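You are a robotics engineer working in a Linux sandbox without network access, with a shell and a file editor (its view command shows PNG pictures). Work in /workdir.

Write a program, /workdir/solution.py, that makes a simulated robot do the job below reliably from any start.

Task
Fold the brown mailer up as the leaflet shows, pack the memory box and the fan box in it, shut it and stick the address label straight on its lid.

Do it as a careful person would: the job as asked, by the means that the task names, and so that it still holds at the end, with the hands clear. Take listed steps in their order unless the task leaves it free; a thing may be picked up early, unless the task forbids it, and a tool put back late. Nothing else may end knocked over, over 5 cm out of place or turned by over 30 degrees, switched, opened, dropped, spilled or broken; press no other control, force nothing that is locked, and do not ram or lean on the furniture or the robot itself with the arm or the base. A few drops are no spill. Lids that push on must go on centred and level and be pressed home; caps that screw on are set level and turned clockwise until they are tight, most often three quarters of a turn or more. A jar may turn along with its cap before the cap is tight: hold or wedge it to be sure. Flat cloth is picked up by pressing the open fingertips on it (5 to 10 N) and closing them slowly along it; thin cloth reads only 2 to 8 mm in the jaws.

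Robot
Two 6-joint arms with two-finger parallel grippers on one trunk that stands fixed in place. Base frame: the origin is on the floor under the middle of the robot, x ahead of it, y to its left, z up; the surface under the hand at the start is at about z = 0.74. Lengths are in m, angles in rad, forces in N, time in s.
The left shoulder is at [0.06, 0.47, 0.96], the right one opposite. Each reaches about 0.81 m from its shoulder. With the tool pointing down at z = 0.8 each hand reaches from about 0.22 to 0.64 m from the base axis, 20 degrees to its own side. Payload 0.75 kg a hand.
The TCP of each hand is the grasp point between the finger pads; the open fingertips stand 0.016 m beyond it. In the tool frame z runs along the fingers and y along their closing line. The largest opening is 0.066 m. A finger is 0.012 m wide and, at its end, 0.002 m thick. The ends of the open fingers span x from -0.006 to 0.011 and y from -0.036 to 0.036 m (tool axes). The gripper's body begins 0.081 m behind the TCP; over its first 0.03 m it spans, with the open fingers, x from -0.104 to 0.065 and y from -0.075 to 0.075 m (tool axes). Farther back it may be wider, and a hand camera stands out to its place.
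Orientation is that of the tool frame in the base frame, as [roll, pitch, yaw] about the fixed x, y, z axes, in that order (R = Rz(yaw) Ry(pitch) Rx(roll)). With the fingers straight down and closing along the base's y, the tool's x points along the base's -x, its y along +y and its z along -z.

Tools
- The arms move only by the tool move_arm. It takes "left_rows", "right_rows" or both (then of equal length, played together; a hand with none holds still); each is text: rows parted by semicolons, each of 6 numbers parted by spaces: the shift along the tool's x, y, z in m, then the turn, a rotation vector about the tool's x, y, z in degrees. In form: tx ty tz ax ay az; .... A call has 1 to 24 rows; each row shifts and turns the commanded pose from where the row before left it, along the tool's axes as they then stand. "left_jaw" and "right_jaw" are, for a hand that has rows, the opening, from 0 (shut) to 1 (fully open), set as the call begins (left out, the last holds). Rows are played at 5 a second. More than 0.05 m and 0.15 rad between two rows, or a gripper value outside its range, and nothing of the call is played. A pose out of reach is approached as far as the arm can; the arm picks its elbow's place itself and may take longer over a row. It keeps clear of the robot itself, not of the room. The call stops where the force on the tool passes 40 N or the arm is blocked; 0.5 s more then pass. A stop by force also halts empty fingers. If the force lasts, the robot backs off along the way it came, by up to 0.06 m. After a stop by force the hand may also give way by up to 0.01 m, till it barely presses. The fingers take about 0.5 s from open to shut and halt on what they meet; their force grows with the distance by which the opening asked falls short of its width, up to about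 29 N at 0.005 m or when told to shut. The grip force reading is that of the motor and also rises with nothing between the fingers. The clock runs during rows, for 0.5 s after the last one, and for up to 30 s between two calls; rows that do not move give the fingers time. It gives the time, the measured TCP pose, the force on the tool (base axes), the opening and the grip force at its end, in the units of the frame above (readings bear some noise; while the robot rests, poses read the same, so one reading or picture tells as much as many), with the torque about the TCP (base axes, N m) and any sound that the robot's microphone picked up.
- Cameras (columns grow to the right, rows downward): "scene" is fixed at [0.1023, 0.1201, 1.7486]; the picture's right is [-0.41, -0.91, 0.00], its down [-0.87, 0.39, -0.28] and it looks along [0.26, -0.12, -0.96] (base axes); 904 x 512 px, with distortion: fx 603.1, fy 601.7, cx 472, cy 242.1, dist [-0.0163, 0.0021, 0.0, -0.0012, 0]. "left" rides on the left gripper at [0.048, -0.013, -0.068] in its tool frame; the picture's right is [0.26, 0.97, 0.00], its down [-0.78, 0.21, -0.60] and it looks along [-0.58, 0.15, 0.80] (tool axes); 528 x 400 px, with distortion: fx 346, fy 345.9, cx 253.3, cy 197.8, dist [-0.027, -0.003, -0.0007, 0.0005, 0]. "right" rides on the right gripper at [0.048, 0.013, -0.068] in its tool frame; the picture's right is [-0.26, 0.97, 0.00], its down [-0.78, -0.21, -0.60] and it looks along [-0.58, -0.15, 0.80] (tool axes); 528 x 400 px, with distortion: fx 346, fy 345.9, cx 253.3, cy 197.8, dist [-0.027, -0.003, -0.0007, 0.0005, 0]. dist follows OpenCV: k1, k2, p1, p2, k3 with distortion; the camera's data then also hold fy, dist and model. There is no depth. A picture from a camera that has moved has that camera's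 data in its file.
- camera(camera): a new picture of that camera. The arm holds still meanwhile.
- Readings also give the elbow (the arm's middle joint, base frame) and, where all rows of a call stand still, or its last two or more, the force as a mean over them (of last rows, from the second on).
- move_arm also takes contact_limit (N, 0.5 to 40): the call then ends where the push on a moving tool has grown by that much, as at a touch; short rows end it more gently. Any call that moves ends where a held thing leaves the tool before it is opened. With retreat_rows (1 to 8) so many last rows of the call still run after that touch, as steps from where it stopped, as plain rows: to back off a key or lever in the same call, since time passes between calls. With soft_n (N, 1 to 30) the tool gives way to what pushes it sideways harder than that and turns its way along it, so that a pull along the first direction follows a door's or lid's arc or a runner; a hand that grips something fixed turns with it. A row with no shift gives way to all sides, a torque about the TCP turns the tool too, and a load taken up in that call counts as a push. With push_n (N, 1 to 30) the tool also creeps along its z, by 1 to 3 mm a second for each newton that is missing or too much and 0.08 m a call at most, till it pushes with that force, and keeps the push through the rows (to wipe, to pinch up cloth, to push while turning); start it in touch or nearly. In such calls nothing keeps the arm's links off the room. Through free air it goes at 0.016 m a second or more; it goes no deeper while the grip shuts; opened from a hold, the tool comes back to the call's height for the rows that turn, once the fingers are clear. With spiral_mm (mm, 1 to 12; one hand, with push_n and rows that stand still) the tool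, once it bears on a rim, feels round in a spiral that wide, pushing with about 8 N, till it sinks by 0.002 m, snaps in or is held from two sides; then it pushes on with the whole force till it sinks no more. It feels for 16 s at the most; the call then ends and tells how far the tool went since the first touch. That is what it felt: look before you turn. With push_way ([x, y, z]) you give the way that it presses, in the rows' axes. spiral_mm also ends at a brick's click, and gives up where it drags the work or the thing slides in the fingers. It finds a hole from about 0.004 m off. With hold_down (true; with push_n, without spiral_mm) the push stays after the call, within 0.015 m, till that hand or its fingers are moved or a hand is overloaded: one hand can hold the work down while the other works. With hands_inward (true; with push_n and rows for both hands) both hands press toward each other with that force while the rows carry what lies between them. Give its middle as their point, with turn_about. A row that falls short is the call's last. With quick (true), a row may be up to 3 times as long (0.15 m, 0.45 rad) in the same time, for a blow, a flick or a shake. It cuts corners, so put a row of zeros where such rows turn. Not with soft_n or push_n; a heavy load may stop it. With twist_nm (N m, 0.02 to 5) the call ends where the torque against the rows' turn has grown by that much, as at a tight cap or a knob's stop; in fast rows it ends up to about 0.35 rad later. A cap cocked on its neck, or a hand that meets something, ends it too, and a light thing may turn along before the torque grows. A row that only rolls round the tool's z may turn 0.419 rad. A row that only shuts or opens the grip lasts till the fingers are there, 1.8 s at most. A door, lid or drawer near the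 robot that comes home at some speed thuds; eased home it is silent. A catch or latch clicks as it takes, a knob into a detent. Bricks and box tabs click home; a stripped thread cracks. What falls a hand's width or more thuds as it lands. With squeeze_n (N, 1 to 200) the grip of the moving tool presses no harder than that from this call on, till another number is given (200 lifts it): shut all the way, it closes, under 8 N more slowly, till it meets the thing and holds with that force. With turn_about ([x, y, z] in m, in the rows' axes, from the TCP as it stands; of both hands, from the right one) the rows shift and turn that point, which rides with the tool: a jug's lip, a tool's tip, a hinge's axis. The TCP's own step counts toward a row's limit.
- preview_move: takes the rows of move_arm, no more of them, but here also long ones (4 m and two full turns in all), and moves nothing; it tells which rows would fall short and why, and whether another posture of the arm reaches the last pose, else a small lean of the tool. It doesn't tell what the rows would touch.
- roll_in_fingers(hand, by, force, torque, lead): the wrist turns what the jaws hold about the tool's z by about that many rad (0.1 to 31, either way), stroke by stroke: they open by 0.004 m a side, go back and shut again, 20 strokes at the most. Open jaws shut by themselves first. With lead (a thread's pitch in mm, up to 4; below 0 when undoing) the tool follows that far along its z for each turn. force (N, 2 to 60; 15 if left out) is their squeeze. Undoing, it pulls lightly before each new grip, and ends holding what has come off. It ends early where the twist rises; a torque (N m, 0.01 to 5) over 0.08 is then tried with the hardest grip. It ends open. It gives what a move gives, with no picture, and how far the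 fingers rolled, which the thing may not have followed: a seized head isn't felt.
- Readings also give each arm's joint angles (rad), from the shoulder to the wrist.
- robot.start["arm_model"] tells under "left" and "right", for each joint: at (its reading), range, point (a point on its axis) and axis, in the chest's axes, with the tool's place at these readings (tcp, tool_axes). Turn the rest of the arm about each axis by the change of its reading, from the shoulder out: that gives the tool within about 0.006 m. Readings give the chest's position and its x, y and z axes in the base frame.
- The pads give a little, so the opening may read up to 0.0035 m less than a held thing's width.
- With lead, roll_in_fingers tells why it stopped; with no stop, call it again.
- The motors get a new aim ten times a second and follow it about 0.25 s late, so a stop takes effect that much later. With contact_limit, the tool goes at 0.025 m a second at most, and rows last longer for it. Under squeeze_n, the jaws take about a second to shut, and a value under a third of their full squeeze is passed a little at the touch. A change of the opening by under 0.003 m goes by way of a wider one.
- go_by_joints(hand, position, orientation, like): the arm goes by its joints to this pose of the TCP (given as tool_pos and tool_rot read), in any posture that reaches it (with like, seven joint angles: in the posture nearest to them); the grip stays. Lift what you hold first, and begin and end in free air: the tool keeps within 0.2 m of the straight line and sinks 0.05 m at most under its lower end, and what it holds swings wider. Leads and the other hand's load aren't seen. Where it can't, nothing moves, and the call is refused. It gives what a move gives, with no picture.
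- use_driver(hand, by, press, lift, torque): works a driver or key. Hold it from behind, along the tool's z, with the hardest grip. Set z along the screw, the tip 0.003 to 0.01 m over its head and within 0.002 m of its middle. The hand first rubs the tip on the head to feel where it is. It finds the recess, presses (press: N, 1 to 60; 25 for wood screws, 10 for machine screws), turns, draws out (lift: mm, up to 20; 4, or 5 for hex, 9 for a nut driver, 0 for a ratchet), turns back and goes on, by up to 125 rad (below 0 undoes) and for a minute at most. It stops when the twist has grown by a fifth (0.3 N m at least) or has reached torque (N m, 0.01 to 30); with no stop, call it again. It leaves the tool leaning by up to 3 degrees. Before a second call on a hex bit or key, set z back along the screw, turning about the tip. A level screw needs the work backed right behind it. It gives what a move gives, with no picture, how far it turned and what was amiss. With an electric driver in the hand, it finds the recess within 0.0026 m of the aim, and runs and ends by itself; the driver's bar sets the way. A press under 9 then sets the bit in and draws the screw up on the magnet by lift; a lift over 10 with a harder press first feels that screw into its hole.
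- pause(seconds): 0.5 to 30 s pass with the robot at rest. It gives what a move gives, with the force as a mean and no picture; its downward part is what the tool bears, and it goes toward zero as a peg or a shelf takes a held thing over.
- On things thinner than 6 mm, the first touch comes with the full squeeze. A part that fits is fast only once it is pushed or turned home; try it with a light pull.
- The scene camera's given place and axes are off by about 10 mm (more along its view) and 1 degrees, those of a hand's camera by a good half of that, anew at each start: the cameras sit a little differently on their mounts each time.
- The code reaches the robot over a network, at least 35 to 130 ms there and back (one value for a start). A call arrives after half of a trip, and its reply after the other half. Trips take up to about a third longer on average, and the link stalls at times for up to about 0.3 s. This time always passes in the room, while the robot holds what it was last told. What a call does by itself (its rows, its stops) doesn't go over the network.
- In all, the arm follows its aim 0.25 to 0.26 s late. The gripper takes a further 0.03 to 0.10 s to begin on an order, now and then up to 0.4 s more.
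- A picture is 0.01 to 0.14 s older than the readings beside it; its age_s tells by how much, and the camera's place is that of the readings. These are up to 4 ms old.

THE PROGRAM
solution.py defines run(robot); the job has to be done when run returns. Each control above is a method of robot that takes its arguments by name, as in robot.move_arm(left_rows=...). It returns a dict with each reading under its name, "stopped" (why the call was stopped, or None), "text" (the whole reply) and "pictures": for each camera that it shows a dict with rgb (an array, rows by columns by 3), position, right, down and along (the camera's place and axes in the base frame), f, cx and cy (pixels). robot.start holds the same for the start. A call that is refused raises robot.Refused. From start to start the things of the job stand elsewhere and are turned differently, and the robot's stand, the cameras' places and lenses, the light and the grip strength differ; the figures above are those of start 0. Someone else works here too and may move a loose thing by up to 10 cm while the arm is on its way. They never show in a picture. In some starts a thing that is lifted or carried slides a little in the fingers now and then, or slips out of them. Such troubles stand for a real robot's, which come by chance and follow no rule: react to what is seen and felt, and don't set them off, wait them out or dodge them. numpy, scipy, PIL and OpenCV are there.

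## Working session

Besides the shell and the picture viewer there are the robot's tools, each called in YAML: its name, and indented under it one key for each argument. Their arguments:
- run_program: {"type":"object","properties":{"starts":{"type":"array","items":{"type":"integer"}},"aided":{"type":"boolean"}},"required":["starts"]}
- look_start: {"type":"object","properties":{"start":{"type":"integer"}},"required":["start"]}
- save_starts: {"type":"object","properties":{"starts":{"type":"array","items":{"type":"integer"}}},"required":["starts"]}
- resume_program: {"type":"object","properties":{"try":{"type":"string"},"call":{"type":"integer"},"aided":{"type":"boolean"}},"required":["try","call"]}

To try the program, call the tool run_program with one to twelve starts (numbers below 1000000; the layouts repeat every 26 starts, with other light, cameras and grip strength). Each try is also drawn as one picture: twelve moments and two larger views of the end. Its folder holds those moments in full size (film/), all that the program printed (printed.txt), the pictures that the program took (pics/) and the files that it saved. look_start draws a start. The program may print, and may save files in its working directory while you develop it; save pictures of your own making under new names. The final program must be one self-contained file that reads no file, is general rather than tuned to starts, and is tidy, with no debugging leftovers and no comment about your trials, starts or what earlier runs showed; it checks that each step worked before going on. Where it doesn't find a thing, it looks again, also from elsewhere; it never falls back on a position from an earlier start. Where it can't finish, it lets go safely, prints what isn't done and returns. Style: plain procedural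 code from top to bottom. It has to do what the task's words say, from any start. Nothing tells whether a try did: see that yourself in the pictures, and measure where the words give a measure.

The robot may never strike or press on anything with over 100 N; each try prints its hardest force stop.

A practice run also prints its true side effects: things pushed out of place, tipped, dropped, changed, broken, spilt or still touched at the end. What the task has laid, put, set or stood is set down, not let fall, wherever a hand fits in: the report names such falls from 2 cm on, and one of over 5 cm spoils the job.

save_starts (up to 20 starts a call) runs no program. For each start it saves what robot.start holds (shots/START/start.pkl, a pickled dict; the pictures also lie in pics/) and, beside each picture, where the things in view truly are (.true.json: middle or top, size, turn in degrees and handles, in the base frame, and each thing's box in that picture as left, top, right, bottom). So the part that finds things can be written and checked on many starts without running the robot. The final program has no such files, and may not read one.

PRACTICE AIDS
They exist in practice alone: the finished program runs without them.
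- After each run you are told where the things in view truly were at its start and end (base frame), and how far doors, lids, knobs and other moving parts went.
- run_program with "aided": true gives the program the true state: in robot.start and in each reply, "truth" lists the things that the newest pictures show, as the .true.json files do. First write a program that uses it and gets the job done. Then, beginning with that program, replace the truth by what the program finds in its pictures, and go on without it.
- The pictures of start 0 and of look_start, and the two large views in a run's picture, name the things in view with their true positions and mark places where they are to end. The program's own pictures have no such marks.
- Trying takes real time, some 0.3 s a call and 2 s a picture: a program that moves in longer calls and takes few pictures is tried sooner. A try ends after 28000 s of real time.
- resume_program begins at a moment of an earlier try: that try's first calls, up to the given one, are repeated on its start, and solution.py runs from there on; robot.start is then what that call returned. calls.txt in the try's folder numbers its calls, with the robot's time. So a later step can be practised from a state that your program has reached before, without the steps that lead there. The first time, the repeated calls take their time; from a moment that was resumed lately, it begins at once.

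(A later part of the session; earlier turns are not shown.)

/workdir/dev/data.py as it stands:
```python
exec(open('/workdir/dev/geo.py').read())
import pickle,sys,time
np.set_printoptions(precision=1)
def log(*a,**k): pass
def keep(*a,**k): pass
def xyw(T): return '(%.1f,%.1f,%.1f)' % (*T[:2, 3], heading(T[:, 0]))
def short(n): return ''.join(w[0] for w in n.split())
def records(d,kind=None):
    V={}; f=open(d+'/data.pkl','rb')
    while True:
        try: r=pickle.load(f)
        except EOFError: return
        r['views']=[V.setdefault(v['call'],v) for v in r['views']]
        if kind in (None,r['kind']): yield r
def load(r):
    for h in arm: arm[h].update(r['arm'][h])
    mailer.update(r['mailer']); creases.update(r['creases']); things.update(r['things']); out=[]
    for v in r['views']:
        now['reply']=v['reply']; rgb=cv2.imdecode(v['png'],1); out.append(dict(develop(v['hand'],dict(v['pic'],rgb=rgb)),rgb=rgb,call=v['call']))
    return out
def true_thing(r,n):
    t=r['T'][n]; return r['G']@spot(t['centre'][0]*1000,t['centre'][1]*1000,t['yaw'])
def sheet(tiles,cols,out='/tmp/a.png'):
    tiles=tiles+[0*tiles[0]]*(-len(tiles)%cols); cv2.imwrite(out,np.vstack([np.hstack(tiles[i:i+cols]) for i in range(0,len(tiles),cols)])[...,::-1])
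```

```bash
cd /workdir; cat dev/part_5boxes.py; cat dev/b dev/s dev/roll.py dev/ed.py
```

```text
# ---------------------------------------------------------------- carrying the boxes

def easy(hand, T, name):
    return posture(hand, T)[4] > 0 and ease(hand, [behind(T, 45), T], 66, [name, 'other arm']) > 2


# Where a box is hard to get at, the jaws may stand a little turned or leaning; they bring it into line as they shut.
SLANTS = [np.eye(4), turn(UP, 10), turn(UP, -10),
          *[shift(0, 0, 3) @ turn((1, 0, 0), lean, (0, 0, 10)) for lean in (7, -7)], turn(UP, 20), turn(UP, -20)]
HOLDS = [tool((along, 0, 6), roll, tilt)
         for along in (0, 18, -18) for tilt in (0, 15, -15, 32, -32, 48, -48) for roll in (0, 180)]
MIDDLE = spot(310, 30, 0)


def grasps(hand, name, pose, holds=HOLDS, slants=SLANTS):
    """The ways in which a hand can take a box across its width: the box's slant, and the hand in the box's frame."""
    return ((slant, hold) for slant in slants for hold in holds if easy(hand, pose @ slant @ hold, name))


def packing_hold(name, pose):
    """A hold that fits into the tray and keeps the left arm well off the upright lid, if there is one."""
    return next((hold for _, hold in grasps(L, name, pose, HOLDS[:6], SLANTS[:1])
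                 if min(map(clearances(L, [posture(L, pose @ hold)]).get, ('lid', 'tuck'))) > 28), None)


def confirm(hand, name, pose, within):
    """Checks in the hand's own picture that a box is where it is thought to be."""
    views, turns = [picture(hand)], np.arange(-6, 7, 2)
    score, seen = match(views, name, pose, (30, 4), turns, 2)
    seen_thing(name, score, seen, views, pose)
    return score > max(0.13, 0.7 * match(views, name, pose, 30, turns, 2)[0]) and apart(pose, seen) < within


def in_hand(hand, name):
    return abs(width(hand) - np.ptp(SHAPES[name][:, 1])) < 5


def take_box(hand, name, slant, hold):
    T = things[name] @ slant @ hold
    travel(hand, behind(T, 45), 66)
    if not confirm(hand, name, things[name], 15):
        raise Failed('the %s is not where it was' % name)
    settle(hand, behind(T, 27), 1.5)
    move(hand, behind(aim(hand), -27), step=7)
    if apply(inv(T), where(hand)[:3, 3])[2] < -7:
        raise Failed('the fingers do not get round the ' + name)
    settle(hand, T, 2)
    grip(hand, 0)
    tell('took ' + name, [hand])
    if not in_hand(hand, name):
        raise Failed('the %s is not in the hand' % name)
    move(hand, above(T, 22), step=8)
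    arm[hand]['load'] = apply(inv(hold), SHAPES[name])


def set_down(hand, name, hold, place):
    arm[hand]['load'] = np.zeros((0, 3))
    note(name, above(level(place), place[2, 3]))
    settle(hand, above(place @ hold, 6))
    move(hand, above(aim(hand), -6), step=3)
    tell('set ' + name, [hand])
    grip(hand, width(hand) + 8)
    move(hand, behind(aim(hand), 45), step=12)


def bring_box(hand, name, slant, hold, pose, exactly=False):
    """Takes a box through the air to a pose. If it does not get there it is laid back, to be taken afresh."""
    lying = things[name]
    take_box(hand, name, slant, hold)
    with suppress(Failed):
        travel(hand, pose @ hold)
        if in_hand(hand, name) and (not exactly or confirm(hand, name, where(hand) @ inv(hold), 10)):
            return
    if in_hand(hand, name):
        travel(hand, above(lying @ slant @ hold, 30))
        set_down(hand, name, hold, lying @ slant)
        note(name, lying)
    raise Failed('the %s slipped in the fingers' % name)


def free_places(name):
    """Places on the table where a box keeps off all else, beginning with those that both hands reach best."""
    taken = [planes for key, planes in obstacles.items() if key != name]
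    taken += [planes @ inv(placed(key)) for key, planes in BODIES.items()]
    grid = [(x, y) for x in range(250, 580, 15) for y in range(-330, 160, 15)]
    for x, y in sorted(grid, key=lambda p: apart(shift(*p, 0), MIDDLE)):
        for yaw in (90, 60, 120, 30, 150, 0):
            points = apply(spot(x, y, yaw), SHAPES[name])
            on_table = np.all(np.abs(apply(inv(things['table']), points))[:, :2] < TABLE_HALF)
            if on_table and all(outside(points, planes).min() > 22 for planes in taken):
                yield spot(x, y, yaw)


def shift_box(hand, name, suits):
    """Lays a box at the first free place that suits and that the hand can bring it to; tells whether there is one."""
    if any(grasps(hand, name, things[name])) and not locate(hand, name):
        return True
    ways = list(grasps(hand, name, things[name]))
    ways = [way for i, way in enumerate(ways) if not any(way[1] is hold for _, hold in ways[:i])]
    for place in filter(suits, islice(free_places(name), 600 if ways else 0)):
        for (slant, hold), end in product(ways, (place, place @ turn(UP, 180))):
            if easy(hand, end @ hold, name):
                bring_box(hand, name, slant, hold, above(end, 22))
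                set_down(hand, name, hold, end)
                return True
    return False
#!/bin/bash
# b <last step|-> [rundir:mark ...]: builds solution.py for practice
cd /workdir; cat dev/core.py dev/part_*.py dev/dbg.py > solution.py; [ -f dev/extra.py ] && cat dev/extra.py >> solution.py; echo "LAST = '$1'" >> solution.py; shift
python3 - "$@" >> solution.py <<'P'
import sys,glob,base64,zlib,pickle,os
print('STATE = []')
for a in sys.argv[1:]:
    d,m=a.split(':'); f=sorted(glob.glob(f'runs/{d}/state_{m}.pkl'),key=len)[0]; b=open(f,'rb').read(); print('STATE.append(',base64.b64encode(zlib.compress(b)),')')
    ck=pickle.loads(b)[1]['clock']; rows=[l.split() for l in open(os.path.dirname(f)+'/calls.txt')]; rows=[r for r in rows if r[0].isdigit()]
    print(f,'clock',ck,min([r for r in rows if 'pause' in ' '.join(r)],key=lambda r:abs(float(r[1])-ck))[:3],file=sys.stderr)
P
python3 -c "import ast;ast.parse(open('solution.py').read())"; date +%T
#!/usr/bin/env python3
# s <run no> : short summary of logs
import sys,glob,re
for d in sorted(glob.glob('/workdir/runs/%s*'%sys.argv[1])):
    out=[];last=None
    for l in open(d+'/log.txt'):
        if l.startswith('MARK'):
            _,n,c=l.split()[:3]; out.append('%s:%s'%(''.join(w[0] for w in n.split('_')),int(c)-last if last else c)); last=int(c)
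        elif 'BAD' in l: out.append('BAD'+l.split()[0])
        elif l.startswith('>>'): out.append('['+re.sub(r'Trying again: |stopped in row \d+ |the | on tool passed its limit','',l[3:].strip())[:34]+']')
        elif 'Failed:' in l or 'Error' in l: out.append(l.strip()[-45:])
    print(d[14:],*out)
import re,glob,sys
side=sys.argv[1]
for pat in sys.argv[2:]:
  for f in sorted(glob.glob('runs/%s_start*/log.txt'%pat)):
    st={}; out=[]; on=False
    for l in open(f):
        if ('MARK fold_left_ears' if side=='l' else 'MARK fold_right_ears') in l: on=True
        if ('MARK fold_left_side' if side=='l' else 'MARK fold_right_side') in l: break
        if l.startswith('  #'):
            for k,v in re.findall(r' (\w+)=(-?\d+)',l): st[k]=v
            w=l.split()[1]
            if on and w=='upright': out.append('f%s b%s'%(st.get('f'),st.get('b')))
            if on and w in('curled','upright','top','narrow','forked','pinched','drawn','ridge'):
                e=re.search(r'e\((.*?)\)',l)[1].split(',')
                s='%s%s/%s'%(w[0],st.get(side+'t'),st.get(side+'i'))+('(%s,%s)'%(e[0],e[2]) if w in('top','narrow') else '')
                out.append(s)
                if w=='ridge': break
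        if on and 'click' in l: out.append('CLICK%d'%l.count('click')); break
    if out: print(f[5:8],f[14:17].strip('/'),*out[:11], '...' if len(out)>11 else '', out[-1] if len(out)>11 else '')
def sub(f,a,b,n=1):
    f='/workdir/dev/'+f; s=open(f).read(); assert a in s,(f,a[:70]); open(f,'w').write(s.replace(a,b,n))
def cut(f,a,b,new):
    f='/workdir/dev/'+f; s=open(f).read(); i=s.index(a); j=s.index(b,i+1) if b else len(s); open(f,'w').write(s[:i]+new+s[j:])
```

```bash
cd /workdir && cat dev/part_7shut.py dev/part_9run.py; python3 dev/roll.py l 078; python3 dev/roll.py r 078; dev/s 078
```

```text
# ---------------------------------------------------------------- packing

LEAN = 9


def in_tray(name):
    """The boxes lie one on the other in the middle, where the wings and the tuck flap pass them."""
    return mailer['pose'] @ shift(-1, -4, 3 + (name != now['lower box']) * SHAPES[now['lower box']][:, 2].max())


def overhang(name):
    """How far a box reaches out of the room that is meant for it."""
    return (np.abs(apply(inv(in_tray(name)) @ things[name], SHAPES[name])[:, :2] - (0, 5)) - (73, 39)).max()


def fetch(name):
    """Brings a box to where the left hand can take it for packing, or at least nearer to that."""
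    def nearer(place):
        return apart(place, MIDDLE) < apart(things[name], MIDDLE) - 50

    for suits, hand in product((lambda place: packing_hold(name, place) is not None, nearer), (R, L)):
        if shift_box(hand, name, suits):
            return
    raise Failed('no hand reaches the ' + name)


def lower_in(name, hold):
    """The hand comes down ahead of the folded wing and leans away from the upright lid."""
    end = turn(UP, 0 if hold[0, 0] > 0 else 180)
    place = above(in_tray(name), 4) @ turn((1, 0, 0), LEAN, (0, -24, 0))
    bring_box(L, name, SLANTS[0], hold, place @ shift(0, -12, 92 - place[2, 3]) @ end, exactly=True)
    move(L, place @ shift(0, 0, 70 - place[2, 3]) @ end @ hold, step=8)
    set_down(L, name, hold, place @ end)
    move(L, behind(aim(L), 35))
    note(name, in_tray(name) @ end)


def straighten(name):
    hold = turn((1, 0, 0), LEAN) @ tool((0, 0, 9), 0)
    T = min(things[name], things[name] @ turn(UP, 180), key=lambda pose: askew(pose, mailer['pose'])) @ hold
    travel(L, behind(T, 80), np.ptp(SHAPES[name][:, 1]) + 11)
    move(L, T, step=10)
    grip(L, 0)
    settle(L, above(in_tray(name) @ inv(T @ inv(hold)) @ where(L), 4))
    grip(L, width(L) + 8)
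    move(L, behind(aim(L), 80), step=15)
    note(name, in_tray(name) @ hold @ inv(T) @ things[name])


def pack():
    bring_tray(PACKING)
    order = sorted(BOXES, key=lambda name: packing_hold(name, things[name]) is None)
    now['lower box'] = order[0]
    for name in order:
        while overhang(name) > 0:
            if overhang(name) >= 30:
                bring_tray(PACKING)
            with attempt():
                if overhang(name) < 30:
                    straighten(name)
                elif packing_hold(name, things[name]) is None:
                    fetch(name)
                    continue
                elif locate(L, name) and (hold := packing_hold(name, things[name])) is not None:
                    lower_in(name, hold)
            look()
            locate(L, name)
        del obstacles[name]


# ---------------------------------------------------------------- shutting the lid

def bend(name, holds, angle, seconds):
    """Takes a flap of the upright lid between the pads, in the best of these ways, and turns it about its crease."""
    def poses(hold, first, last):
        return [mailer['pose'] @ T for T in folding(name, hold, {**creases, name: first}, {name: last})]

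    hold = max(holds, key=lambda hold: ease(L, poses(hold, 0, angle)[::3], 3, [name]))
    log(name, 'ease %.0f' % ease(L, poses(hold, 0, angle)[::3], 3, [name]), '%.0f' % heading(hold[:, 2]))
    path, rest = poses(hold, creases[name], angle), 0.64 * (angle - 10)
    travel(L, behind(path[0], 55), 40, path)
    move(L, path[0], step=12)
    grip(L, 0)
    move(L, *path)
    tell(name + ' bent', [L])
    wait(seconds)
    move(L, *poses(hold, angle, rest))
    grip(L, 16)
    move(L, behind(aim(L), 55))
    creases[name] = rest


def crease_wing(side):
    """One open finger pushes the wing round; then the jaws pinch it against the lid."""
    def at(u, v):
        toward = 90 + s * np.interp(u, (70, 125), (90, 120))
        tilt = np.interp(u, (45, 125), (62, 40 if side == L else 70))
        return lid @ tool((s * u, v, 128), toward, tilt, toward) @ shift(0, s * 33, 0)

    s, name = SIDE[side], side + ' wing'
    lid = placed('lid') @ inv(panel({**FLAT, 'back': 90}, 'lid'))
    path = [at(82 + 46 * cos(a) + 4 * sin(a), 56.5 - 46 * sin(a) + 6 * cos(a))
            for a in np.linspace(min(creases[name], 90) - 20, 90, 11)] + [at(u, 14.5) for u in (70, 55, 37)]
    travel(L, behind(path[0], 40), 66, path)
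    move(L, *path, step=12)
    grip(L, 20)
    tell(name, [L])
    wait(8)
    move(L, at(50, 14.5), step=5)
    grip(L, 66)
    move(L, behind(aim(L), 85), step=10)
    creases[name] = 95


def fold_wing(side, held):
    """The fresh crease is broken in the grip, as a push hard enough for that would turn the tray."""
    s, name = SIDE[side], side + ' wing'
    with attempt(name):
        hold_down(held)
        if creases[name] < 20:
            bend(name, [bite(s * 120, 194, -90 - s * slant, up) for slant in (20, 40, 60) for up in (1, -1)], 65, 1)
        crease_wing(side)


def fold_right_wing():
    while creases['right wing'] < 88:
        turn_right_side_out()
        fold_wing(R, ON_LEFT_WALL)


def hold_beside_lid():
    """The right fingers have to bear on the wall and yet stay out of the wing's way."""
    for _ in range(3):
        let_up()
        hold_down(BY_RIGHT_WALL)
        look()
        if abs(apply(inv(mailer['pose']), where(R)[:3, 3])[0] - BY_RIGHT_WALL[0]) < 3.5:
            return
    raise Failed('the right hand does not come to lie on the wall')


FORK = 50
SHUT = dict.fromkeys(('back', 'lid', 'tuck', 'left wing', 'right wing'), 90.)


def on_tuck(lid, tuck, reach):
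    tip = apply(panel({**creases, 'back': 88, 'lid': lid + 2, 'tuck': tuck}, 'tuck'), (-20, 234 + reach, 0))
    lean = max(-10, lid - np.degrees(np.arccos((reach * sin(tuck) + 2) / FORK)))
    return mailer['pose'] @ tool(tip, 180, lean, 90) @ shift(0, FORK / 2, 0)


def on_lid(lid, lean):
    tip = apply(panel({**creases, 'back': 90, 'lid': lid}, 'lid'), (-20, 191, 0))
    return mailer['pose'] @ tool(tip, 180, lean, 90) @ shift(0, -FORK / 2, 0)


def lid_angle():
    return creases['lid'] + creases['back'] - 90


def lower_lid():
    """The open fingers straddle the fold: one keeps the tuck flap bent in while the other presses the lid down."""
    stages = np.maximum([(-20, creases['tuck'] - 8, 33), (10, 75, 33), (16, 92, 36), (28, 104, 42), (45, 112, 42),
                         (55, 113, 42), (65, 109, 42)], (lid_angle(), 0, 0))
    travel(L, above(on_tuck(*stages[0]), 30), FORK, [on_tuck(*stage) for stage in stages])
    for first, last in zip(stages, stages[1:]):
        move(L, *[on_tuck(*stage) for stage in np.linspace(first, last, 6)], step=12)
        if apart(where(L), on_tuck(*last)) > 17:
            raise Failed('the lid sticks')
        if last[0] > 40:
            settle(L, on_tuck(*last), 3)
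        tell(fmt(last), [L])
    move(L, on_lid(68, 14), step=3, angle=3)
    tell('on lid', [L])


def press_lid():
    """Until the lid has been seen to stay down, the hands keep out of all the room where it can swing."""
    move(L, on_lid(80, 0), on_lid(91, -10), step=3, angle=3)
    bear(L, 8)
    tell('down', [L])
    wait(8)
    let_up()
    move(L, above(aim(L), 40), step=5, press=0 * UP)
    move(L, above(aim(L), 95), step=12)
    obstacles['swing'] = hull(apply(mailer['pose'], solid(oblong(-85, 85, -60, 60), 0, 180)))
    creases.update(SHUT)


def is_shut():
    return lid_angle() > 74


def shut():
    while not is_shut():
        if lid_angle() < 25:
            fold_right_wing()
            if creases['left wing'] < 20 or apart(mailer['pose'], off_edge(*SHUTTING)) > 45:
                bring_tray(off_edge(*SHUTTING))
        if creases['left wing'] < 88:
            fold_wing(L, ON_RIGHT_WALL)
        elif creases['tuck'] < 45 and lid_angle() < 25:
            with attempt('tuck'):
                hold_down(ON_RIGHT_WALL)
                bend('tuck', [bite(-56, 277, toward, up) for toward in (-20, -32, -45) for up in (1, -1)], 100, 7)
        else:
            with attempt('lid', 'tuck'):
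                if lid_angle() < 62:
                    hold_beside_lid()
                    lower_lid()
                else:
                    travel(L, above(on_lid(62, 14), 15), FORK)
                press_lid()
            obstacles.pop('swing', None)
    creases.update(SHUT)


# ---------------------------------------------------------------- the job

STEPS = [(find_mailer, 'find the mailer'),
         (find_things, 'find the boxes and the label'),
         (make_room, 'make room for folding'),
         (fold_front, 'fold the front wall'),
         (fold_back, 'fold the back wall'),
         (fold_left_ears, 'fold the left ears'),
         (fold_left_side, 'fold the left side'),
         (fold_right_ears, 'fold the right ears'),
         (fold_right_side, 'fold the right side'),
         (fold_right_wing, 'fold the right wing'),
         (pack, 'pack the boxes'),
         (shut, 'shut the lid'),
         (push_to_labelling, 'bring the mailer to the label'),
         (stick_label, 'stick the label on'),
         (finish, 'make sure that the lid is down and the label straight')]


def run(robot):
    begin(robot)
    for done, (step, _) in enumerate(STEPS):
        now['tries'] = 12
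        try:
            step()
        except (Failed, robot.Refused) as trouble:
            print('Stopped: %s. Not done: %s.' % (trouble, '; '.join(text for _, text in STEPS[done:])))
            for hand in arm:
                take_over(hand)
                back_off(hand)
            break
    for hand in arm:
        with suppress(Failed, robot.Refused):
            park(hand)
078 197 c54/14 f86 b90 u34/28 t76/47(1,2) n88/55(-2,-4) f96/55 p80/90 d69/108 p80/101 CLICK2  
078 202 c54/12 f83 b86 u32/27 t70/50(1,3) n75/66(-0,-3) f80/72 p68/112 d74/106 p74/106 d74/106 p74/106 ... CLICK2
078 209 c56/12 f83 b84 u30/25 t74/47(0,3) n87/54(-0,-4) f92/58 p69/111 CLICK2  
078 213 c59/8 f83 b81 u36/25 t72/43(2,3) n78/64(-0,-5) f78/73 p69/111 d69/111 p69/111 d69/111 p69/111 ... r78/101
078 218 c53/14 f82 b84 u29/26 t73/46(1,2) n82/60(-1,-3) f88/60 p69/111 CLICK2  
078 219 c53/14 f83 b89 u34/28 t71/46(2,3) n77/65(-1,-4) f84/65 p69/111 d76/104 p76/104 d76/104 p76/104 ... CLICK2
078 220 c53/14 f83 b91 u29/26 t69/49(2,3) n69/48(-5,4) f85/65 p70/110 CLICK2  
078 221 c55/15 f86 b83 u34/27 t73/49(2,2) n64/28(-7,5) f89/60 p69/111 CLICK2  
078 223 c58/7 f82 b90 u32/24 t75/45(1,4) n82/59(-1,-2) f94/59 p69/111 CLICK2  
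078 228 c53/16 f82 b85 u28/26 t69/50(0,2) n71/48(-6,3) f90/60 p69/111 CLICK2  
078 231 c55/11 f83 b90 u34/27 t75/50(0,2) n72/42(-6,4) f91/59 p67/112 CLICK2  
078 197 f86 b90 u17/12 t90/12(-1,2) f99/51 p72/108 CLICK2  
078 202 f83 b86 u15/12 t93/12(0,0) f93/56 p68/112 CLICK2  
078 209 f83 b84 u15/12 t89/12(-2,3) f96/52 p69/111 CLICK2  
078 213 f83 b81 u16/12 t91/12(2,1) f91/58 p69/111 CLICK2  
078 218 f82 b84 u14/11 t92/11(1,2) f92/58 p68/112 CLICK2  
078 219 f83 b86 u15/12 t88/12(-2,2) f95/54 p69/111 CLICK2  
078 220 f83 b87 u15/12 t88/12(-2,3) f98/50 p70/110 CLICK2  
078 221 f86 b83 u16/12 t91/12(1,2) f91/59 p69/111 CLICK2  
078 223 f85 b87 u16/12 t90/12(-1,2) f96/54 p69/111 CLICK2  
078 228 f82 b85 u14/10 t91/10(1,2) f91/59 p69/111 CLICK2  
078 231 f83 b86 u16/12 t94/12(-1,1) f97/52 p70/110 CLICK2  
078_start197 fm:81 ft:10 mr:21 ff:57 fb:65 fle:48 fls:67 fre:51 frs:50 frw:22 p:133 s:111 ptl:15 sl:96 f:22
078_start202 fm:72 ft:10 mr:2 ff:57 fb:64 fle:51 fls:80 fre:50 frs:50 frw:22 p:141  there is no place to look at the mailer from
078_start209 fm:78 ft:10 mr:2 ff:82 fb:69 fle:50 fls:63 fre:50 BAD#427 frs:58 frw:30 p:164 BAD#758 s:103 ptl:13 sl:96 f:15
078_start210 ath>.Failed: the right hand finds no free way
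078_start213 fm:86 ft:10 mr:2 ff:57 BAD#225 fb:71 BAD#239 BAD#254 BAD#275 fle:50 BAD#299 BAD#314 BAD#347 fls:81 BAD#374 fre:50 frs:58 frw:22 p:171  there is no place to look at the mailer from
078_start218 fm:78 ft:10 mr:43 ff:57 BAD#251 BAD#258 fb:71 BAD#271 BAD#308 fle:50 BAD#331 BAD#346 BAD#373 fls:65 BAD#393 fre:50 frs:47 frw:23 p:136 [(right hand): force on tool passed] BAD#742 s:113 ptl:17 sl:96 f:15
078_start219 fm:77 ft:12 mr:24 ff:54 fb:63 fle:50 fls:71 BAD#400 fre:50 BAD#423 frs:50 frw:22 [fan box is not where it was] p:118 BAD#691 s:101 ptl:13 sl:97 f:15
078_start220 fm:76 ft:10 mr:2 ff:63 fb:68 fle:51 fls:66 fre:59 frs:51 frw:31 p:137  there is no place to look at the mailer from
078_start221 fm:79 ft:33 mr:2 ff:54 BAD#233 fb:66 BAD#246 BAD#262 BAD#282 fle:49 BAD#306 BAD#321 BAD#348 fls:66 BAD#366 fre:52 frs:48 frw:23 p:113  there is no place to look at the mailer from
078_start223 fm:79 ft:10 mr:23 ff:57 fb:61 fle:49 fls:63 fre:56 frs:49 frw:22 p:114 BAD#688 s:106 ptl:14 sl:95 f:16
078_start228 fm:84 ft:33 mr:2 ff:55 fb:70 fle:49 fls:66 fre:51 frs:50 frw:14 [memory box is not where it was] p:159 BAD#736 s:104 ptl:14 sl:97 f:15
078_start231 fm:81 ft:10 mr:2 ff:59 fb:72 fle:50 fls:65 fre:51 frs:49 frw:22 [fan box slipped in fingers] [fan box slipped in fingers] [fan box slipped in fingers] [fan box slipped in fingers] [fan box slipped in fingers] [fan box is not where it was] ath>.Failed: it did not work in several tries
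```

```bash
cd /workdir && cat dev/dbg.py; ls runs | tail -30; cat /tmp/g.py; python3 dev/roll.py l 076 075 074
```

```text
import pickle, copy, base64, zlib, time, traceback
np.set_printoptions(precision=1, suppress=True, linewidth=250)
MOCK = False; DATA = []; OVERRIDE = False
def log(*a, **k):
    with open('log.txt', 'a') as f: print(*a, file=f, **k)
_print = print
def print(*a, **k): return _print(*a, **k) if k or a[0] == 'FAILED' else log('>>', *a)
def force(hand): return np.array(now['reply'][hand + '_ft_force'])
def fmt(v): return '(' + ','.join('%.0f' % a for a in v) + ')'
def xyw(T): return '(%.1f,%.1f,%.1f)' % (*T[:2, 3], heading(T[:, 0]))
def short(n): return ''.join(w[0] for w in n.split())
def tell(tag='', hands=(L,)):
    M = inv(mailer['pose'])
    log(f"  #{now.get('calls',0)} {tag}", *[f"{h[0]}{fmt((M @ where(h))[:3,3])}e{fmt(M[:3,:3] @ (where(h) - aim(h))[:3,3])}F{fmt(M[:3,:3] @ force(h))}w{width(h):.1f}" for h in hands], *news())
def news():
    out = []; told = now.setdefault('told', {})
    if 'T' not in now: return out
    D = inv(mailer['pose']) @ true_thing('brown mailer'); t = now['T']['brown mailer']
    if np.hypot(*D[:2, 3]) > 2.5 or abs(heading(D[:, 0])) > 1.5 or t['tilt'] > 1: out.append('M' + fmt((*D[:2, 3], heading(D[:, 0]))) + 't%d' % t['tilt'])
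    for n in PANELS:
        t = now['T'].get('brown mailer ' + TRUE.get(n, n))
        if t and abs(t['now'] - told.get(n, 0)) > 3: told[n] = t['now']; out.append('%s=%.0f' % (short(n), t['now']))
    t = now['T'].get('address label')
    if t and t['centre'][1] > 0: D = inv(true_thing('brown mailer')) @ true_thing('address label'); out.append('label' + xyw(D) + 'z%.0f t%.0f' % (t['centre'][2] * 1000 - 740, t['tilt']))
    return out
def tips(h):
    T = inv(mailer['pose']) @ where(h); return ' tips z %.1f %.1f' % tuple(apply(T, [(0, -width(h) / 2, 0), (0, width(h) / 2, 0)])[:, 2])
def snap(c): return now['robot'].camera(camera=c)
class Counted:
    def __init__(self, robot): self.robot = robot; self.start = robot.start; self.Refused = robot.Refused
    def __getattr__(self, name):
        def call(**k):
            r = getattr(self.robot, name)(**k); now['calls'] = now.get('calls', 0) + 1; now['clock'] = r.get('clock', now.get('clock'))
            for t in r.get('truth') or []: now.setdefault('T', {})[t['name']] = dict(t, at=now['calls'])
            odd = {a: str(v)[:110] for a, v in r.items() if not a.startswith(('left_', 'right_', 'chest', 'stops so', 'stopped in')) and 'allow a turn' not in a and a not in ('text', 'clock', 'pictures', 'truth') and v}
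            if odd and name != 'camera': log('  !!', now['calls'], odd)
            return r
        return call
_develop = develop
def develop(hand, picture):
    v = _develop(hand, picture); v['call'] = now.get('calls'); v['pic'] = {k: x for k, x in picture.items() if k != 'rgb'}
    v['reply'] = {k: x for k, x in now['reply'].items() if k.startswith(('left_', 'right_'))}; now['shots'] = now.get('shots', 0) + 1
    if not MOCK: v['png'] = cv2.imencode('.png', picture['rgb'])[1]
    return v
def keep(kind, views, **k):
    if MOCK: return
    with open('data.pkl', 'ab') as f:
        pickle.dump(dict(k, kind=kind, views=[{a: v[a] for a in ('hand', 'call', 'pic', 'reply', 'png')} if not v.get('kept') else {'call': v['call']} for v in views], arm=arm, T=now.get('T'), G=now.get('G'), calls=now['calls'],
                         mailer={a: b for a, b in mailer.items() if a != 'frame'}, creases=creases, things=things), f)
    for v in views: v['kept'] = True
def true_thing(n):
    t = now['T'][n]; return now.get('G', np.eye(4)) @ spot(t['centre'][0] * 1000, t['centre'][1] * 1000, t['yaw'])
def gauge():
    if 'T' not in now: return
    A, B = [], []
    for n, (_, p, out, o) in PANELS.items():
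        t = now['T'].get('brown mailer ' + TRUE.get(n, n))
        if t and 'ear' not in n and 'wing' not in n: A.append((*p, 0)); B.append(np.array(t['pivot'][:2]) * 1000)
    M = true_thing('brown mailer'); x = least_squares(lambda x: (apply(M @ spot(*x), A)[:, :2] - B).ravel(), np.zeros(3)).x
    now['G'] = mailer['pose'] @ inv(M @ spot(*x)); log('gauge', xyw(inv(M @ spot(*x)) @ mailer['pose']), x)
TRUE = {'front': 'front wall', 'back': 'back wall', 'tuck': 'tuck flap'}
for s in SIDE: TRUE.update({s + ' outer': s + ' outer wall', s + ' inner': s + ' inner wall', s + ' top': s + ' wall top', s + ' wing': s + ' lid wing'})
TNAME = {'feeder': 'address label', 'label': 'address label', 'leaflet': 'mailer leaflet'}
def seen_thing(name, score, pose, views, near=None):
    n = TNAME.get(name, name); keep('thing', views, name=name, score=score, pose=pose, near=near); t = now.get('T', {}).get(n)
    log(f"  #{now['calls']} seen", name, '%.2f' % score, xyw(pose) if near is None else 'off' + xyw(inv(near) @ pose), *(['err', xyw(inv(true_thing(n) @ shift(0, -96 * (name == 'leaflet'), 0)) @ pose), 'z%.0f t%.0f' % (t['centre'][2] * 1000 - 740, t.get('tilt', 0))] if t else []))
_track = track
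def track(views, loose, far=False):
    t0 = time.process_time(); a, P, A = _track(views, loose, far); t0 = time.process_time() - t0; TA = {}; D = None
    if 'T' in now:
        TA = {n: t['now'] for n in PANELS for t in [now['T'].get('brown mailer ' + TRUE.get(n, n))] if t and t['at'] >= views[0]['call']}; M = true_thing('brown mailer'); D = inv(M) @ P
    dull = [s + p for s in SIDE for p in (' top', ' inner') if creases[s + ' top'] > 75]
    keep('track', views, loose=loose, TA=TA, found=(a, P, A))
    bad = D is not None and (np.hypot(*D[:2, 3]) > 5 or abs(heading(D[:, 0])) > 3 or any(abs(TA[n] - A[n]) > 12 for n in TA if n not in dull) or a < .6)
    log(f"#{now['calls']} look %.2f %.1fs" % (a, t0), 'moved', xyw(inv(mailer['pose']) @ P), *(['err', xyw(D) + 't%d' % now['T']['brown mailer']['tilt']] if D is not None else []),
        *['%s=%.0f' % (short(n), A[n]) + ('/%.0f' % TA[n] if n in TA else '') for n in PANELS if n in loose or n not in dull and (abs(TA.get(n, A[n]) - A[n]) > 4 + 7 * ('ear' in n) or abs(A[n] - creases[n]) > 4)], 'BAD' * bool(bad))
    return (1, M, {**creases, **{n: A[n] for n in loose}, **TA}) if bad and OVERRIDE else (a, P, A)
_play = play
def play(joints, *a, **k):
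    for h, Q in joints.items():
        for q in Q:
            if not allowed(q): log('NOT ALLOWED', h, true_pose(h, q)[:3, 3], np.degrees(q)); break
    return _play(joints, *a, **k)
_travel = travel
def travel(hand, T, *a, **k):
    try: return _travel(hand, T, *a, **k)
    except Failed as e:
        q0, q1 = arm[hand]['q'], posture(hand, T); log('NOWAY', e, np.degrees(q0).round(), np.degrees(q1).round(), [{n: round(float(v)) for n, v in clearances(hand, [q]).items() if v < 25} for q in (q0, q1)]); raise
def mark(name):
    now.setdefault('marks', []).append(name); wait(0.5)
    pickle.dump((arm, {k: v for k, v in now.items() if k not in ('robot',)}, mailer, creases, things, obstacles), open(f'state_{name}.pkl', 'wb')); log('MARK', name, now['calls'], 'clock %.0f cpu %.0f pics' % (now['clock'], time.process_time()), now.get('shots'))
def run(robot):
    if robot.start['clock'] < 5: begin(Counted(robot))
    else:
        now.update(robot=Counted(robot), clicks=0)
        a, n, *rest = min((pickle.loads(zlib.decompress(base64.b64decode(s))) for s in STATE), key=lambda s: abs(s[1]['clock'] - robot.start['clock']))
        for h in arm: arm[h].update(a[h])
        now.update(n)
        for d, e in zip((mailer, creases, things, obstacles), rest): d.update(e)
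        if 'warmth' in mailer: mailer['brown'] = np.float32(mailer['warmth'] + .15 * (4.3 if mailer.pop('warmth') > .5 else 4.7)); creases.update({k: 0. for k in creases if abs(creases[k]) < 6})
    for step, _ in STEPS:
        if step.__name__ in now.get('marks', []): continue
        now['tries'] = {'fold_left_side': 6, 'fold_right_side': 6, 'fold_front': 7, 'fold_right_wing': 4}.get(step.__name__, 10)
        try: step()
        except Exception:
            log(''.join(traceback.format_exc().splitlines(True)[3:])[-1500:])
            if MOCK: raise
            print('FAILED', step.__name__)
            snap('scene'); return
        if step.__name__ == 'find_mailer': gauge(); log(*[arm[h]['errors'] / SPREAD for h in arm], mailer['brown'])
        mark(step.__name__)
        if step.__name__ == LAST: break
076_start186
076_start187
076_start188
076_start189
076_start190
076_start195
077_start196
077_start197
077_start198
077_start199
077_start200
077_start201
077_start202
077_start203
077_start204
077_start206
077_start208
077_start217
078_start197
078_start202
078_start209
078_start210
078_start213
078_start218
078_start219
078_start220
078_start221
078_start223
078_start228
078_start231
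import sys,glob,os; sys.path.insert(0,'/workdir/dev')
os.environ['OMP_NUM_THREADS']=os.environ['OPENBLAS_NUM_THREADS']='1'
from data import *
tiles=[]
for d in sorted(glob.glob('/workdir/runs/07[468]_*')):
    out=[]
    for r in records(d,'thing'):
        if r['name'] not in BOXES or r['near'] is None or r['near'][2,3]<40: continue
        views=load(r); turns=np.arange(-6,7,2); P=r['near']
        a,A=match(views,r['name'],P,(30,4),turns,2); b,B=match(views,r['name'],P,(30,8),turns,2); c,C=match(views,r['name'],P,30,turns,2)
        if a<.2 or b>a+.005 or c>b+.005: out.append('%s %.2f %.2f%s %.2f'%(r['name'][0],a,b,xyw(inv(P)@B).replace('.0',''),c))
        if '231' in d and len(tiles)<2: tiles.append(views[0]['rgb'])
    if out: print(d[-3:],' | '.join(out))
sheet(tiles,2)
import pickle
print(np.sort([pickle.load(open(f,'rb'))[h+'_joint angles'][3] for f in glob.glob('/workdir/shots/*/start.pkl') for h in arm])[:8].round(2).tolist())
076 158 c56/9 f83 b87 u36/27 t77/49(1,1) n74/40(-7,5) f95/54 p70/111 CLICK2  
076 168 c52/16 f82 b90 u32/29 t65/53(0,4) n87/56(1,-5) f92/56 p72/108 CLICK2  
076 179 c61/7 f83 b84 u34/20 t76/40(1,3) n86/55(-1,-3) f90/59 p69/111 CLICK2  
076 181 c56/14 f83 b85 u33/27 t73/51(1,3) n77/64(-0,-3) f88/64 p68/112 d77/103 p77/103 CLICK2  
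076 183 c56/12 f83 b90 u30/26 t74/46(1,3) n88/53(-1,-5) f96/53 p69/111 CLICK2  
076 185 c49/21 f82 b85 u31/30 t73/50(0,2) n85/58(-1,-6) f85/64 p69/111 CLICK2  
076 186 c63/7 f83 b90 u39/21 t77/42(3,2) n82/58(-2,-3) f92/58 p70/110 CLICK2  
076 187 c54/11 f83 b86 u33/27 t72/49(1,2) n92/51(-0,-5) f96/55 p68/112 CLICK2  
076 188 c53/10 f83 b85 u29/26 t70/48(0,3) n86/55(-1,-4) f92/55 p70/110 CLICK2  
076 189 c54/11 f86 b89 u33/28 t74/48(1,2) n88/54(-1,-4) f97/54 p70/110 CLICK2  
076 190 c53/17 f86 b90 u34/29 t78/47(1,1) n92/50(-0,-5) f98/50 p70/110 CLICK2  
076 195 c56/11 f83 b90 u34/26 t76/47(2,2) n65/28(-6,6) f89/60 p70/110 CLICK2  
075 168 c52/17 f82 b89 u28/28 t65/54(1,3) n61/93(0,5) f57/93 p61/119 d61/119 p61/119 d61/119 p61/119 ... r86/26
075 177 c55/13 f84 b84 u33/26 t79/45(0,2) n88/65(-1,3) f88/65 p70/110 CLICK2  
075 181 c56/13 f82 b82 u35/26 t75/53(1,1) n75/78(1,3) f75/78 p69/111 d69/111 p69/111 d69/111 p69/111 ... r82/30
074 156 c54/12 f83 b82 u29/26 t65/48(1,4) n79/71(0,6) f79/71 p69/111 d73/108 r89/23  
074 157 c61/8 f83 b90 u39/22 t71/45(2,3) n71/83(-1,5) f71/83 p68/112 d72/108 p72/108 d72/108 p72/108 ... CLICK2
074 158 c57/12 f83 b90 u31/26 t75/48(2,3) n72/87(1,3) f72/83 p68/112 d68/112 p68/112 d68/112 p68/112 ... r84/28
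074 165 c55/10 f82 b85 u30/25 t72/49(1,1) n83/71(-0,3) f83/67 p68/112 CLICK2  
074 166 c63/6 f81 b90 u41/21 t76/49(0,1) n76/81(-1,2) f76/81 p69/111 d69/111 p69/111 d69/111 p69/111 ... r94/19
074 167 c49/20 f83 b90 u30/30 t72/50(1,2) n82/71(1,4) f82/67 p69/111 CLICK2  
074 168 c52/16 f82 b90 u32/30 t64/51(1,3) n64/85(1,5) f64/85 p64/116 d64/116 p64/116 d64/116 p60/119 ... r89/23
074 177 c63/6 f83 b84 u39/21 t79/40(0,2) n88/66(-1,3) f88/63 p69/111 CLICK2  
074 178 c54/13 f83 b90 u29/28 t72/48(0,2) n90/66(0,2) f90/60 p68/112 CLICK2  
074 179 c47/20 f83 b88 u29/30 t68/51(-1,2) n83/64(-0,8) f83/64 p69/111 CLICK2  
074 180 c59/6 f83 b90 u37/23 t74/48(1,2) n87/66(0,2) f90/61 p70/110 CLICK2  
074 181 c55/14 f82 b84 u33/26 t69/47(1,3) n69/83(0,8) f66/83 p66/114 d66/114 p61/118 d61/118 p61/118 ... r83/29
```

```bash
cd /workdir && for r in 074_start156 074_start158 074_start166 074_start168 074_start181 075_start168 075_start181; do echo == $r; sed -n '/MARK fold_left_ears/,/MARK fold_left_side/p' runs/$r/log.txt | sed -n '/ridge/,$p' | cut -c1-120 | head -22; done
```

```text
== 074_start156
  #357 ridge l(-127,-4,59)e(6,2,-3)F(-15,-2,17)w57.4 M(6,-0,0)t0 lfe=86 lt=89 li=23
#365 look 0.84 1.4s moved (6.7,0.7,0.1) err (0.4,0.8,-0.3)t0 lo=51 li=38 rbe=-14/-1 BAD
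  #367 again l(-77,1,65)e(-1,1,1)F(2,-4,2)w66.3 lo=76 lt=52 li=52
  #370 narrow l(-86,3,48)e(-1,3,2)F(-1,1,5)w19.3 lfe=91 lbe=90 lo=90 lt=73 li=86
  #372 forked l(-77,1,23)e(0,1,2)F(-1,2,3)w37.7 li=80
  #374 pinched l(-90,-0,23)e(0,-0,0)F(1,-4,1)w7.9 lt=68 li=112
  #376 drawn l(-90,1,17)e(1,1,4)F(2,1,19)w8.8 lt=72 li=108
  #378 pinched l(-90,-1,24)e(0,-1,0)F(-0,-1,-1)w8.3 lt=68 li=112
  #380 drawn l(-90,1,19)e(2,1,6)F(3,-4,26)w8.4 lt=72 li=108
  #382 pinched l(-90,-0,23)e(-0,-0,-1)F(-0,-3,1)w8.3
  #384 drawn l(-91,-0,22)e(1,-0,9)F(4,-12,36)w8.3
#392 look 0.85 1.4s moved (-0.4,2.5,-0.6) err (-0.9,0.6,0.1)t0 lo=90 lt=55/74 li=65 rbe=-14/-1 BAD
  #400 ridge l(-89,-9,72)e(1,0,-1)F(-1,3,20)w58.0 lt=80 li=99
  !! 401 {'heard': 'click, click'}
MARK fold_left_side 403 clock 784 cpu 41 pics 54
== 074_start158
  #407 ridge l(-132,-6,60)e(5,3,1)F(-18,-1,20)w57.3 lbe=85 lo=55 lt=84 li=28
#415 look 0.77 1.4s moved (0.5,0.4,0.1) err (0.9,0.9,0.5)t1 lo=50 li=37 
  #417 again l(-75,1,64)e(1,1,0)F(3,-6,2)w66.2 lo=78 lt=46 li=58
  #420 narrow l(-85,3,47)e(0,3,1)F(-1,1,6)w21.3 lbe=90 lo=90 lt=64 li=91
  #422 forked l(-77,2,22)e(-0,2,1)F(-2,2,3)w38.0 li=88
  #424 pinched l(-90,0,22)e(-0,0,-1)F(-1,-3,1)w8.1 lt=69 li=111
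  #426 drawn l(-91,1,21)e(0,1,8)F(2,-7,30)w8.2
  #428 pinched l(-91,-1,25)e(-1,-1,1)F(0,2,-0)w8.1
  #430 drawn l(-91,0,22)e(1,0,9)F(1,-9,31)w8.8 lt=75 li=105
  #432 pinched l(-91,-1,24)e(-1,-1,-0)F(-2,0,-0)w8.0
  #434 drawn l(-91,0,22)e(1,0,9)F(1,-8,34)w8.0
#442 look 0.79 1.2s moved (-1.2,-0.2,-0.3) err (-0.3,0.6,0.2)t1 lo=90 li=65 
  !! 449 {'heard': 'click, click'}
  #449 ridge l(-88,-6,72)e(1,1,-2)F(-1,2,17)w57.9 lt=80 li=99
MARK fold_left_side 452 clock 950 cpu 85 pics 66
== 074_start166
  #393 ridge l(-134,-8,59)e(-3,1,-1)F(-21,-1,21)w58.0 lfe=86 lo=48 lt=94 li=19
#401 look 0.89 1.0s moved (0.2,0.2,-0.0) err (0.2,0.5,-0.4)t0 lo=51 li=37 
  #403 again l(-77,0,64)e(-1,0,-0)F(3,-5,2)w65.8 lo=76 lt=56 li=49
  #406 narrow l(-86,1,46)e(-1,1,-0)F(0,-0,3)w24.0 lfe=89 lo=88 lt=75 li=78
  #408 forked l(-78,1,20)e(-1,1,-1)F(-0,0,4)w37.6
  #410 pinched l(-91,-0,21)e(-1,-0,-2)F(2,-4,1)w8.4 lt=70 li=110
  !! 412 {'heard': 'click, click'}
  #412 drawn l(-91,1,18)e(-0,1,5)F(2,-5,28)w8.6 lt=81 li=100
#420 look 0.78 0.5s moved (-0.7,0.1,-0.0) err (-0.5,0.6,-0.4)t0 lo=90 li=90 
MARK fold_left_side 421 clock 841 cpu 39 pics 59
== 074_start168
  #387 ridge l(-130,-8,58)e(3,1,-0)F(-17,-3,21)w57.3 lbe=85 lo=51 lt=89 li=23
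#395 look 0.82 1.0s moved (0.9,-0.3,-0.0) err (-0.4,-0.3,-0.1)t0 lo=52 li=41 
  #397 again l(-77,0,64)e(-1,0,-0)F(2,-6,1)w66.1 lfe=86 lo=74 lt=52 li=54
  #400 narrow l(-84,1,47)e(1,1,1)F(-0,1,4)w19.3 lfe=90 lbe=89 lo=89 lt=67 li=91
  #402 forked l(-76,2,21)e(1,2,0)F(1,1,4)w38.3 li=83
  #404 pinched l(-88,1,23)e(2,1,-0)F(3,-4,0)w8.2 li=112
  #406 drawn l(-89,2,17)e(2,2,4)F(3,-4,22)w8.6 lt=73 li=107
  #408 pinched l(-88,-3,22)e(2,-3,-2)F(1,-3,0)w8.1
  #410 drawn l(-89,-2,14)e(3,-2,1)F(2,-3,24)w8.5 lt=77 li=104
  #412 pinched l(-90,-1,23)e(0,-1,-1)F(0,1,1)w8.5
  !! 414 {'heard': 'click, click'}
  #414 drawn l(-90,0,22)e(2,0,9)F(4,-13,37)w8.5 lt=80 li=100
#422 look 0.77 1.0s moved (-2.4,1.6,-0.2) err (-2.8,1.3,-0.3)t0 lo=91 li=90/100 
MARK fold_left_side 423 clock 878 cpu 47 pics 56
== 074_start181
  #361 ridge l(-128,-7,60)e(6,2,2)F(-18,-2,19)w57.6 lo=55 lt=83 li=29 ro=-0
#369 look 0.85 1.5s moved (0.2,-0.0,-0.1) err (-1.2,0.1,0.3)t0 lo=52 li=43 rbe=-14/-1 BAD
  #371 again l(-78,0,65)e(-2,0,1)F(3,-5,1)w65.9 lfe=85 lbe=86 lo=73 lt=47 li=60
  #374 narrow l(-84,1,46)e(1,1,0)F(-1,-0,2)w19.1 lfe=90 lbe=89 lo=89 lt=64 li=96
  #376 forked l(-75,-1,22)e(2,-1,1)F(-1,-0,3)w37.9 li=90
  #378 pinched l(-88,-1,22)e(2,-1,-1)F(2,-6,2)w8.0 li=114
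  #380 drawn l(-88,-0,16)e(3,-0,3)F(2,-1,19)w9.0
  #382 pinched l(-88,-1,23)e(2,-1,-1)F(1,3,-0)w8.1
  #384 drawn l(-89,-1,18)e(3,-1,5)F(3,-5,24)w8.4 lt=67
  #386 pinched l(-88,-1,24)e(2,-1,0)F(0,3,-0)w8.0
  #388 drawn l(-89,-0,20)e(3,-0,7)F(2,-4,27)w7.9
#396 look 0.85 0.9s moved (0.1,0.9,0.0) err (-1.0,1.1,0.4)t0 lo=51 li=57 rbe=-14/-1 BAD
  #403 ridge l(-128,-8,60)e(5,1,1)F(-18,-1,20)w58.0 lfe=87 lo=52 lt=88 li=23
#411 look 0.79 1.4s moved (0.4,0.3,-0.1) err (-0.6,1.3,0.3)t0 lo=52 li=41/43 rbe=-14/-1 BAD
  #413 again l(-76,1,64)e(-0,1,-0)F(2,-6,1)w66.1 lbe=86 lo=75 lt=52 li=55
  #416 narrow l(-84,0,47)e(1,0,1)F(-1,0,4)w21.5 lbe=89 lo=89 lt=68 li=88
  #418 forked l(-76,1,23)e(1,1,2)F(-0,1,4)w38.2 li=84
  #420 pinched l(-89,-1,23)e(1,-1,0)F(2,-5,1)w8.0 li=112
  #422 drawn l(-89,-0,16)e(2,-0,3)F(1,-0,17)w8.6
  #424 pinched l(-89,-2,24)e(1,-2,-0)F(1,-1,-1)w8.3
  #426 drawn l(-89,-1,18)e(3,-1,5)F(2,-4,26)w8.4 lt=72 li=108
  #428 pinched l(-88,-1,24)e(2,-1,0)F(-0,-1,0)w7.9
== 075_start168
  #346 ridge l(-131,-6,58)e(6,2,-1)F(-20,-1,23)w57.3 lbe=85 lo=52 lt=86 li=26
#354 look 0.93 1.7s moved (0.3,0.1,0.1) err (-1.3,0.1,-0.2)t0 lo=52 li=43 
  #356 again l(-77,2,64)e(-1,2,-0)F(3,-5,2)w65.9 lfe=86 lo=74 lt=49 li=58
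  #359 closed l(-88,3,65)e(-2,3,1)F(-4,5,-3)w16.8 lfe=89 lbe=89 lo=88 lt=58 li=77
  #360 narrow l(-86,2,48)e(0,2,-0)F(-0,1,3)w16.9 lt=67 li=94
  #362 forked l(-76,2,21)e(1,2,0)F(0,2,3)w38.0 b=86 li=88
  #364 pinched l(-88,1,22)e(2,1,-1)F(3,-5,1)w8.3 li=111
  #366 drawn l(-89,2,17)e(2,2,4)F(4,-4,23)w8.9 lt=72 li=108
  #368 pinched l(-89,-1,21)e(1,-1,-3)F(1,-0,-0)w8.4
  #370 drawn l(-89,0,15)e(3,0,2)F(4,-5,22)w8.7 lt=77 li=104
  #372 pinched l(-90,-0,23)e(0,-0,-1)F(-0,-1,-0)w8.4
  #374 drawn l(-90,1,22)e(2,1,9)F(4,-11,37)w8.4
#382 look 0.82 1.0s moved (-2.3,0.4,-0.3) err (-2.2,-0.1,-0.5)t0 lo=91 li=65 
  !! 388 {'heard': 'click, click'}
  #388 ridge l(-88,-8,71)e(0,2,-1)F(-1,1,22)w57.8 lt=82 li=99
MARK fold_left_side 391 clock 798 cpu 43 pics 54
== 075_start181
  #347 ridge l(-128,-6,61)e(9,3,1)F(-17,-1,21)w57.3 lbe=90 lo=56 lt=82 li=30
#355 look 0.77 1.1s moved (-0.4,0.4,-0.1) err (-1.0,1.4,-0.4)t0 lo=52 li=42 rbe=-14/-1 BAD
  #357 again l(-77,1,64)e(-1,1,0)F(3,-5,2)w66.0 lfe=86 lbe=87 lo=73 lt=46 li=62
  #362 closed l(-87,2,64)e(-1,2,2)F(0,0,1)w18.8 lfe=89 lo=88 lt=58 li=89
  #363 narrow l(-84,2,49)e(2,2,1)F(-0,1,4)w19.6 lt=65
  #365 forked l(-76,1,23)e(1,1,2)F(0,2,4)w38.8
  #367 pinched l(-88,0,22)e(2,0,-1)F(3,-7,1)w8.0 li=112
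  #369 drawn l(-89,1,15)e(2,1,2)F(1,-0,17)w8.8 lt=69
  #371 pinched l(-88,-0,24)e(2,-0,-0)F(0,-3,-1)w8.4 M(1,-1,0)t2
  #373 drawn l(-89,-2,13)e(3,-2,-0)F(4,-3,18)w8.4 M(1,-3,0)t0
  #375 pinched l(-88,-1,23)e(2,-1,-1)F(1,-2,0)w8.2
  #377 drawn l(-89,-1,16)e(3,-1,3)F(3,-3,23)w8.1
#385 look 0.79 0.8s moved (-0.3,-1.9,0.4) err (-0.5,0.0,-0.0)t0 lo=51 li=57 rbe=-14/-1 BAD
  #392 ridge l(-127,-6,61)e(6,2,1)F(-16,-3,19)w57.1 lo=55 lt=84 li=27
#400 look 0.76 1.2s moved (0.4,1.0,-0.3) err (-0.2,1.0,-0.3)t0 lo=52 li=39/46 rbe=-14/-1 BAD
  #403 again l(-77,2,64)e(-1,2,0)F(2,-5,2)w66.3 lfe=86 lo=74 lt=48 li=59
  #409 closed l(-85,4,64)e(1,4,3)F(-0,-2,7)w24.4 lfe=94 lo=86 lt=-11 li=129
  !! 410 {'stopped': 'stopped in row 7 (left hand): the held thing left the tool; the commanded pose is now the measured
  #411 narrow l(-84,3,47)e(2,3,-1)F(-1,6,-1)w19.1 lfe=90 lo=90 lt=36 li=121
  #413 forked l(-77,2,26)e(0,2,5)F(1,-2,3)w38.4 li=112
  #415 pinched l(-89,2,26)e(1,2,3)F(4,-7,1)w7.9 lbe=90 lt=59 li=121
  #417 drawn l(-89,3,20)e(2,3,7)F(3,-2,18)w8.4
```

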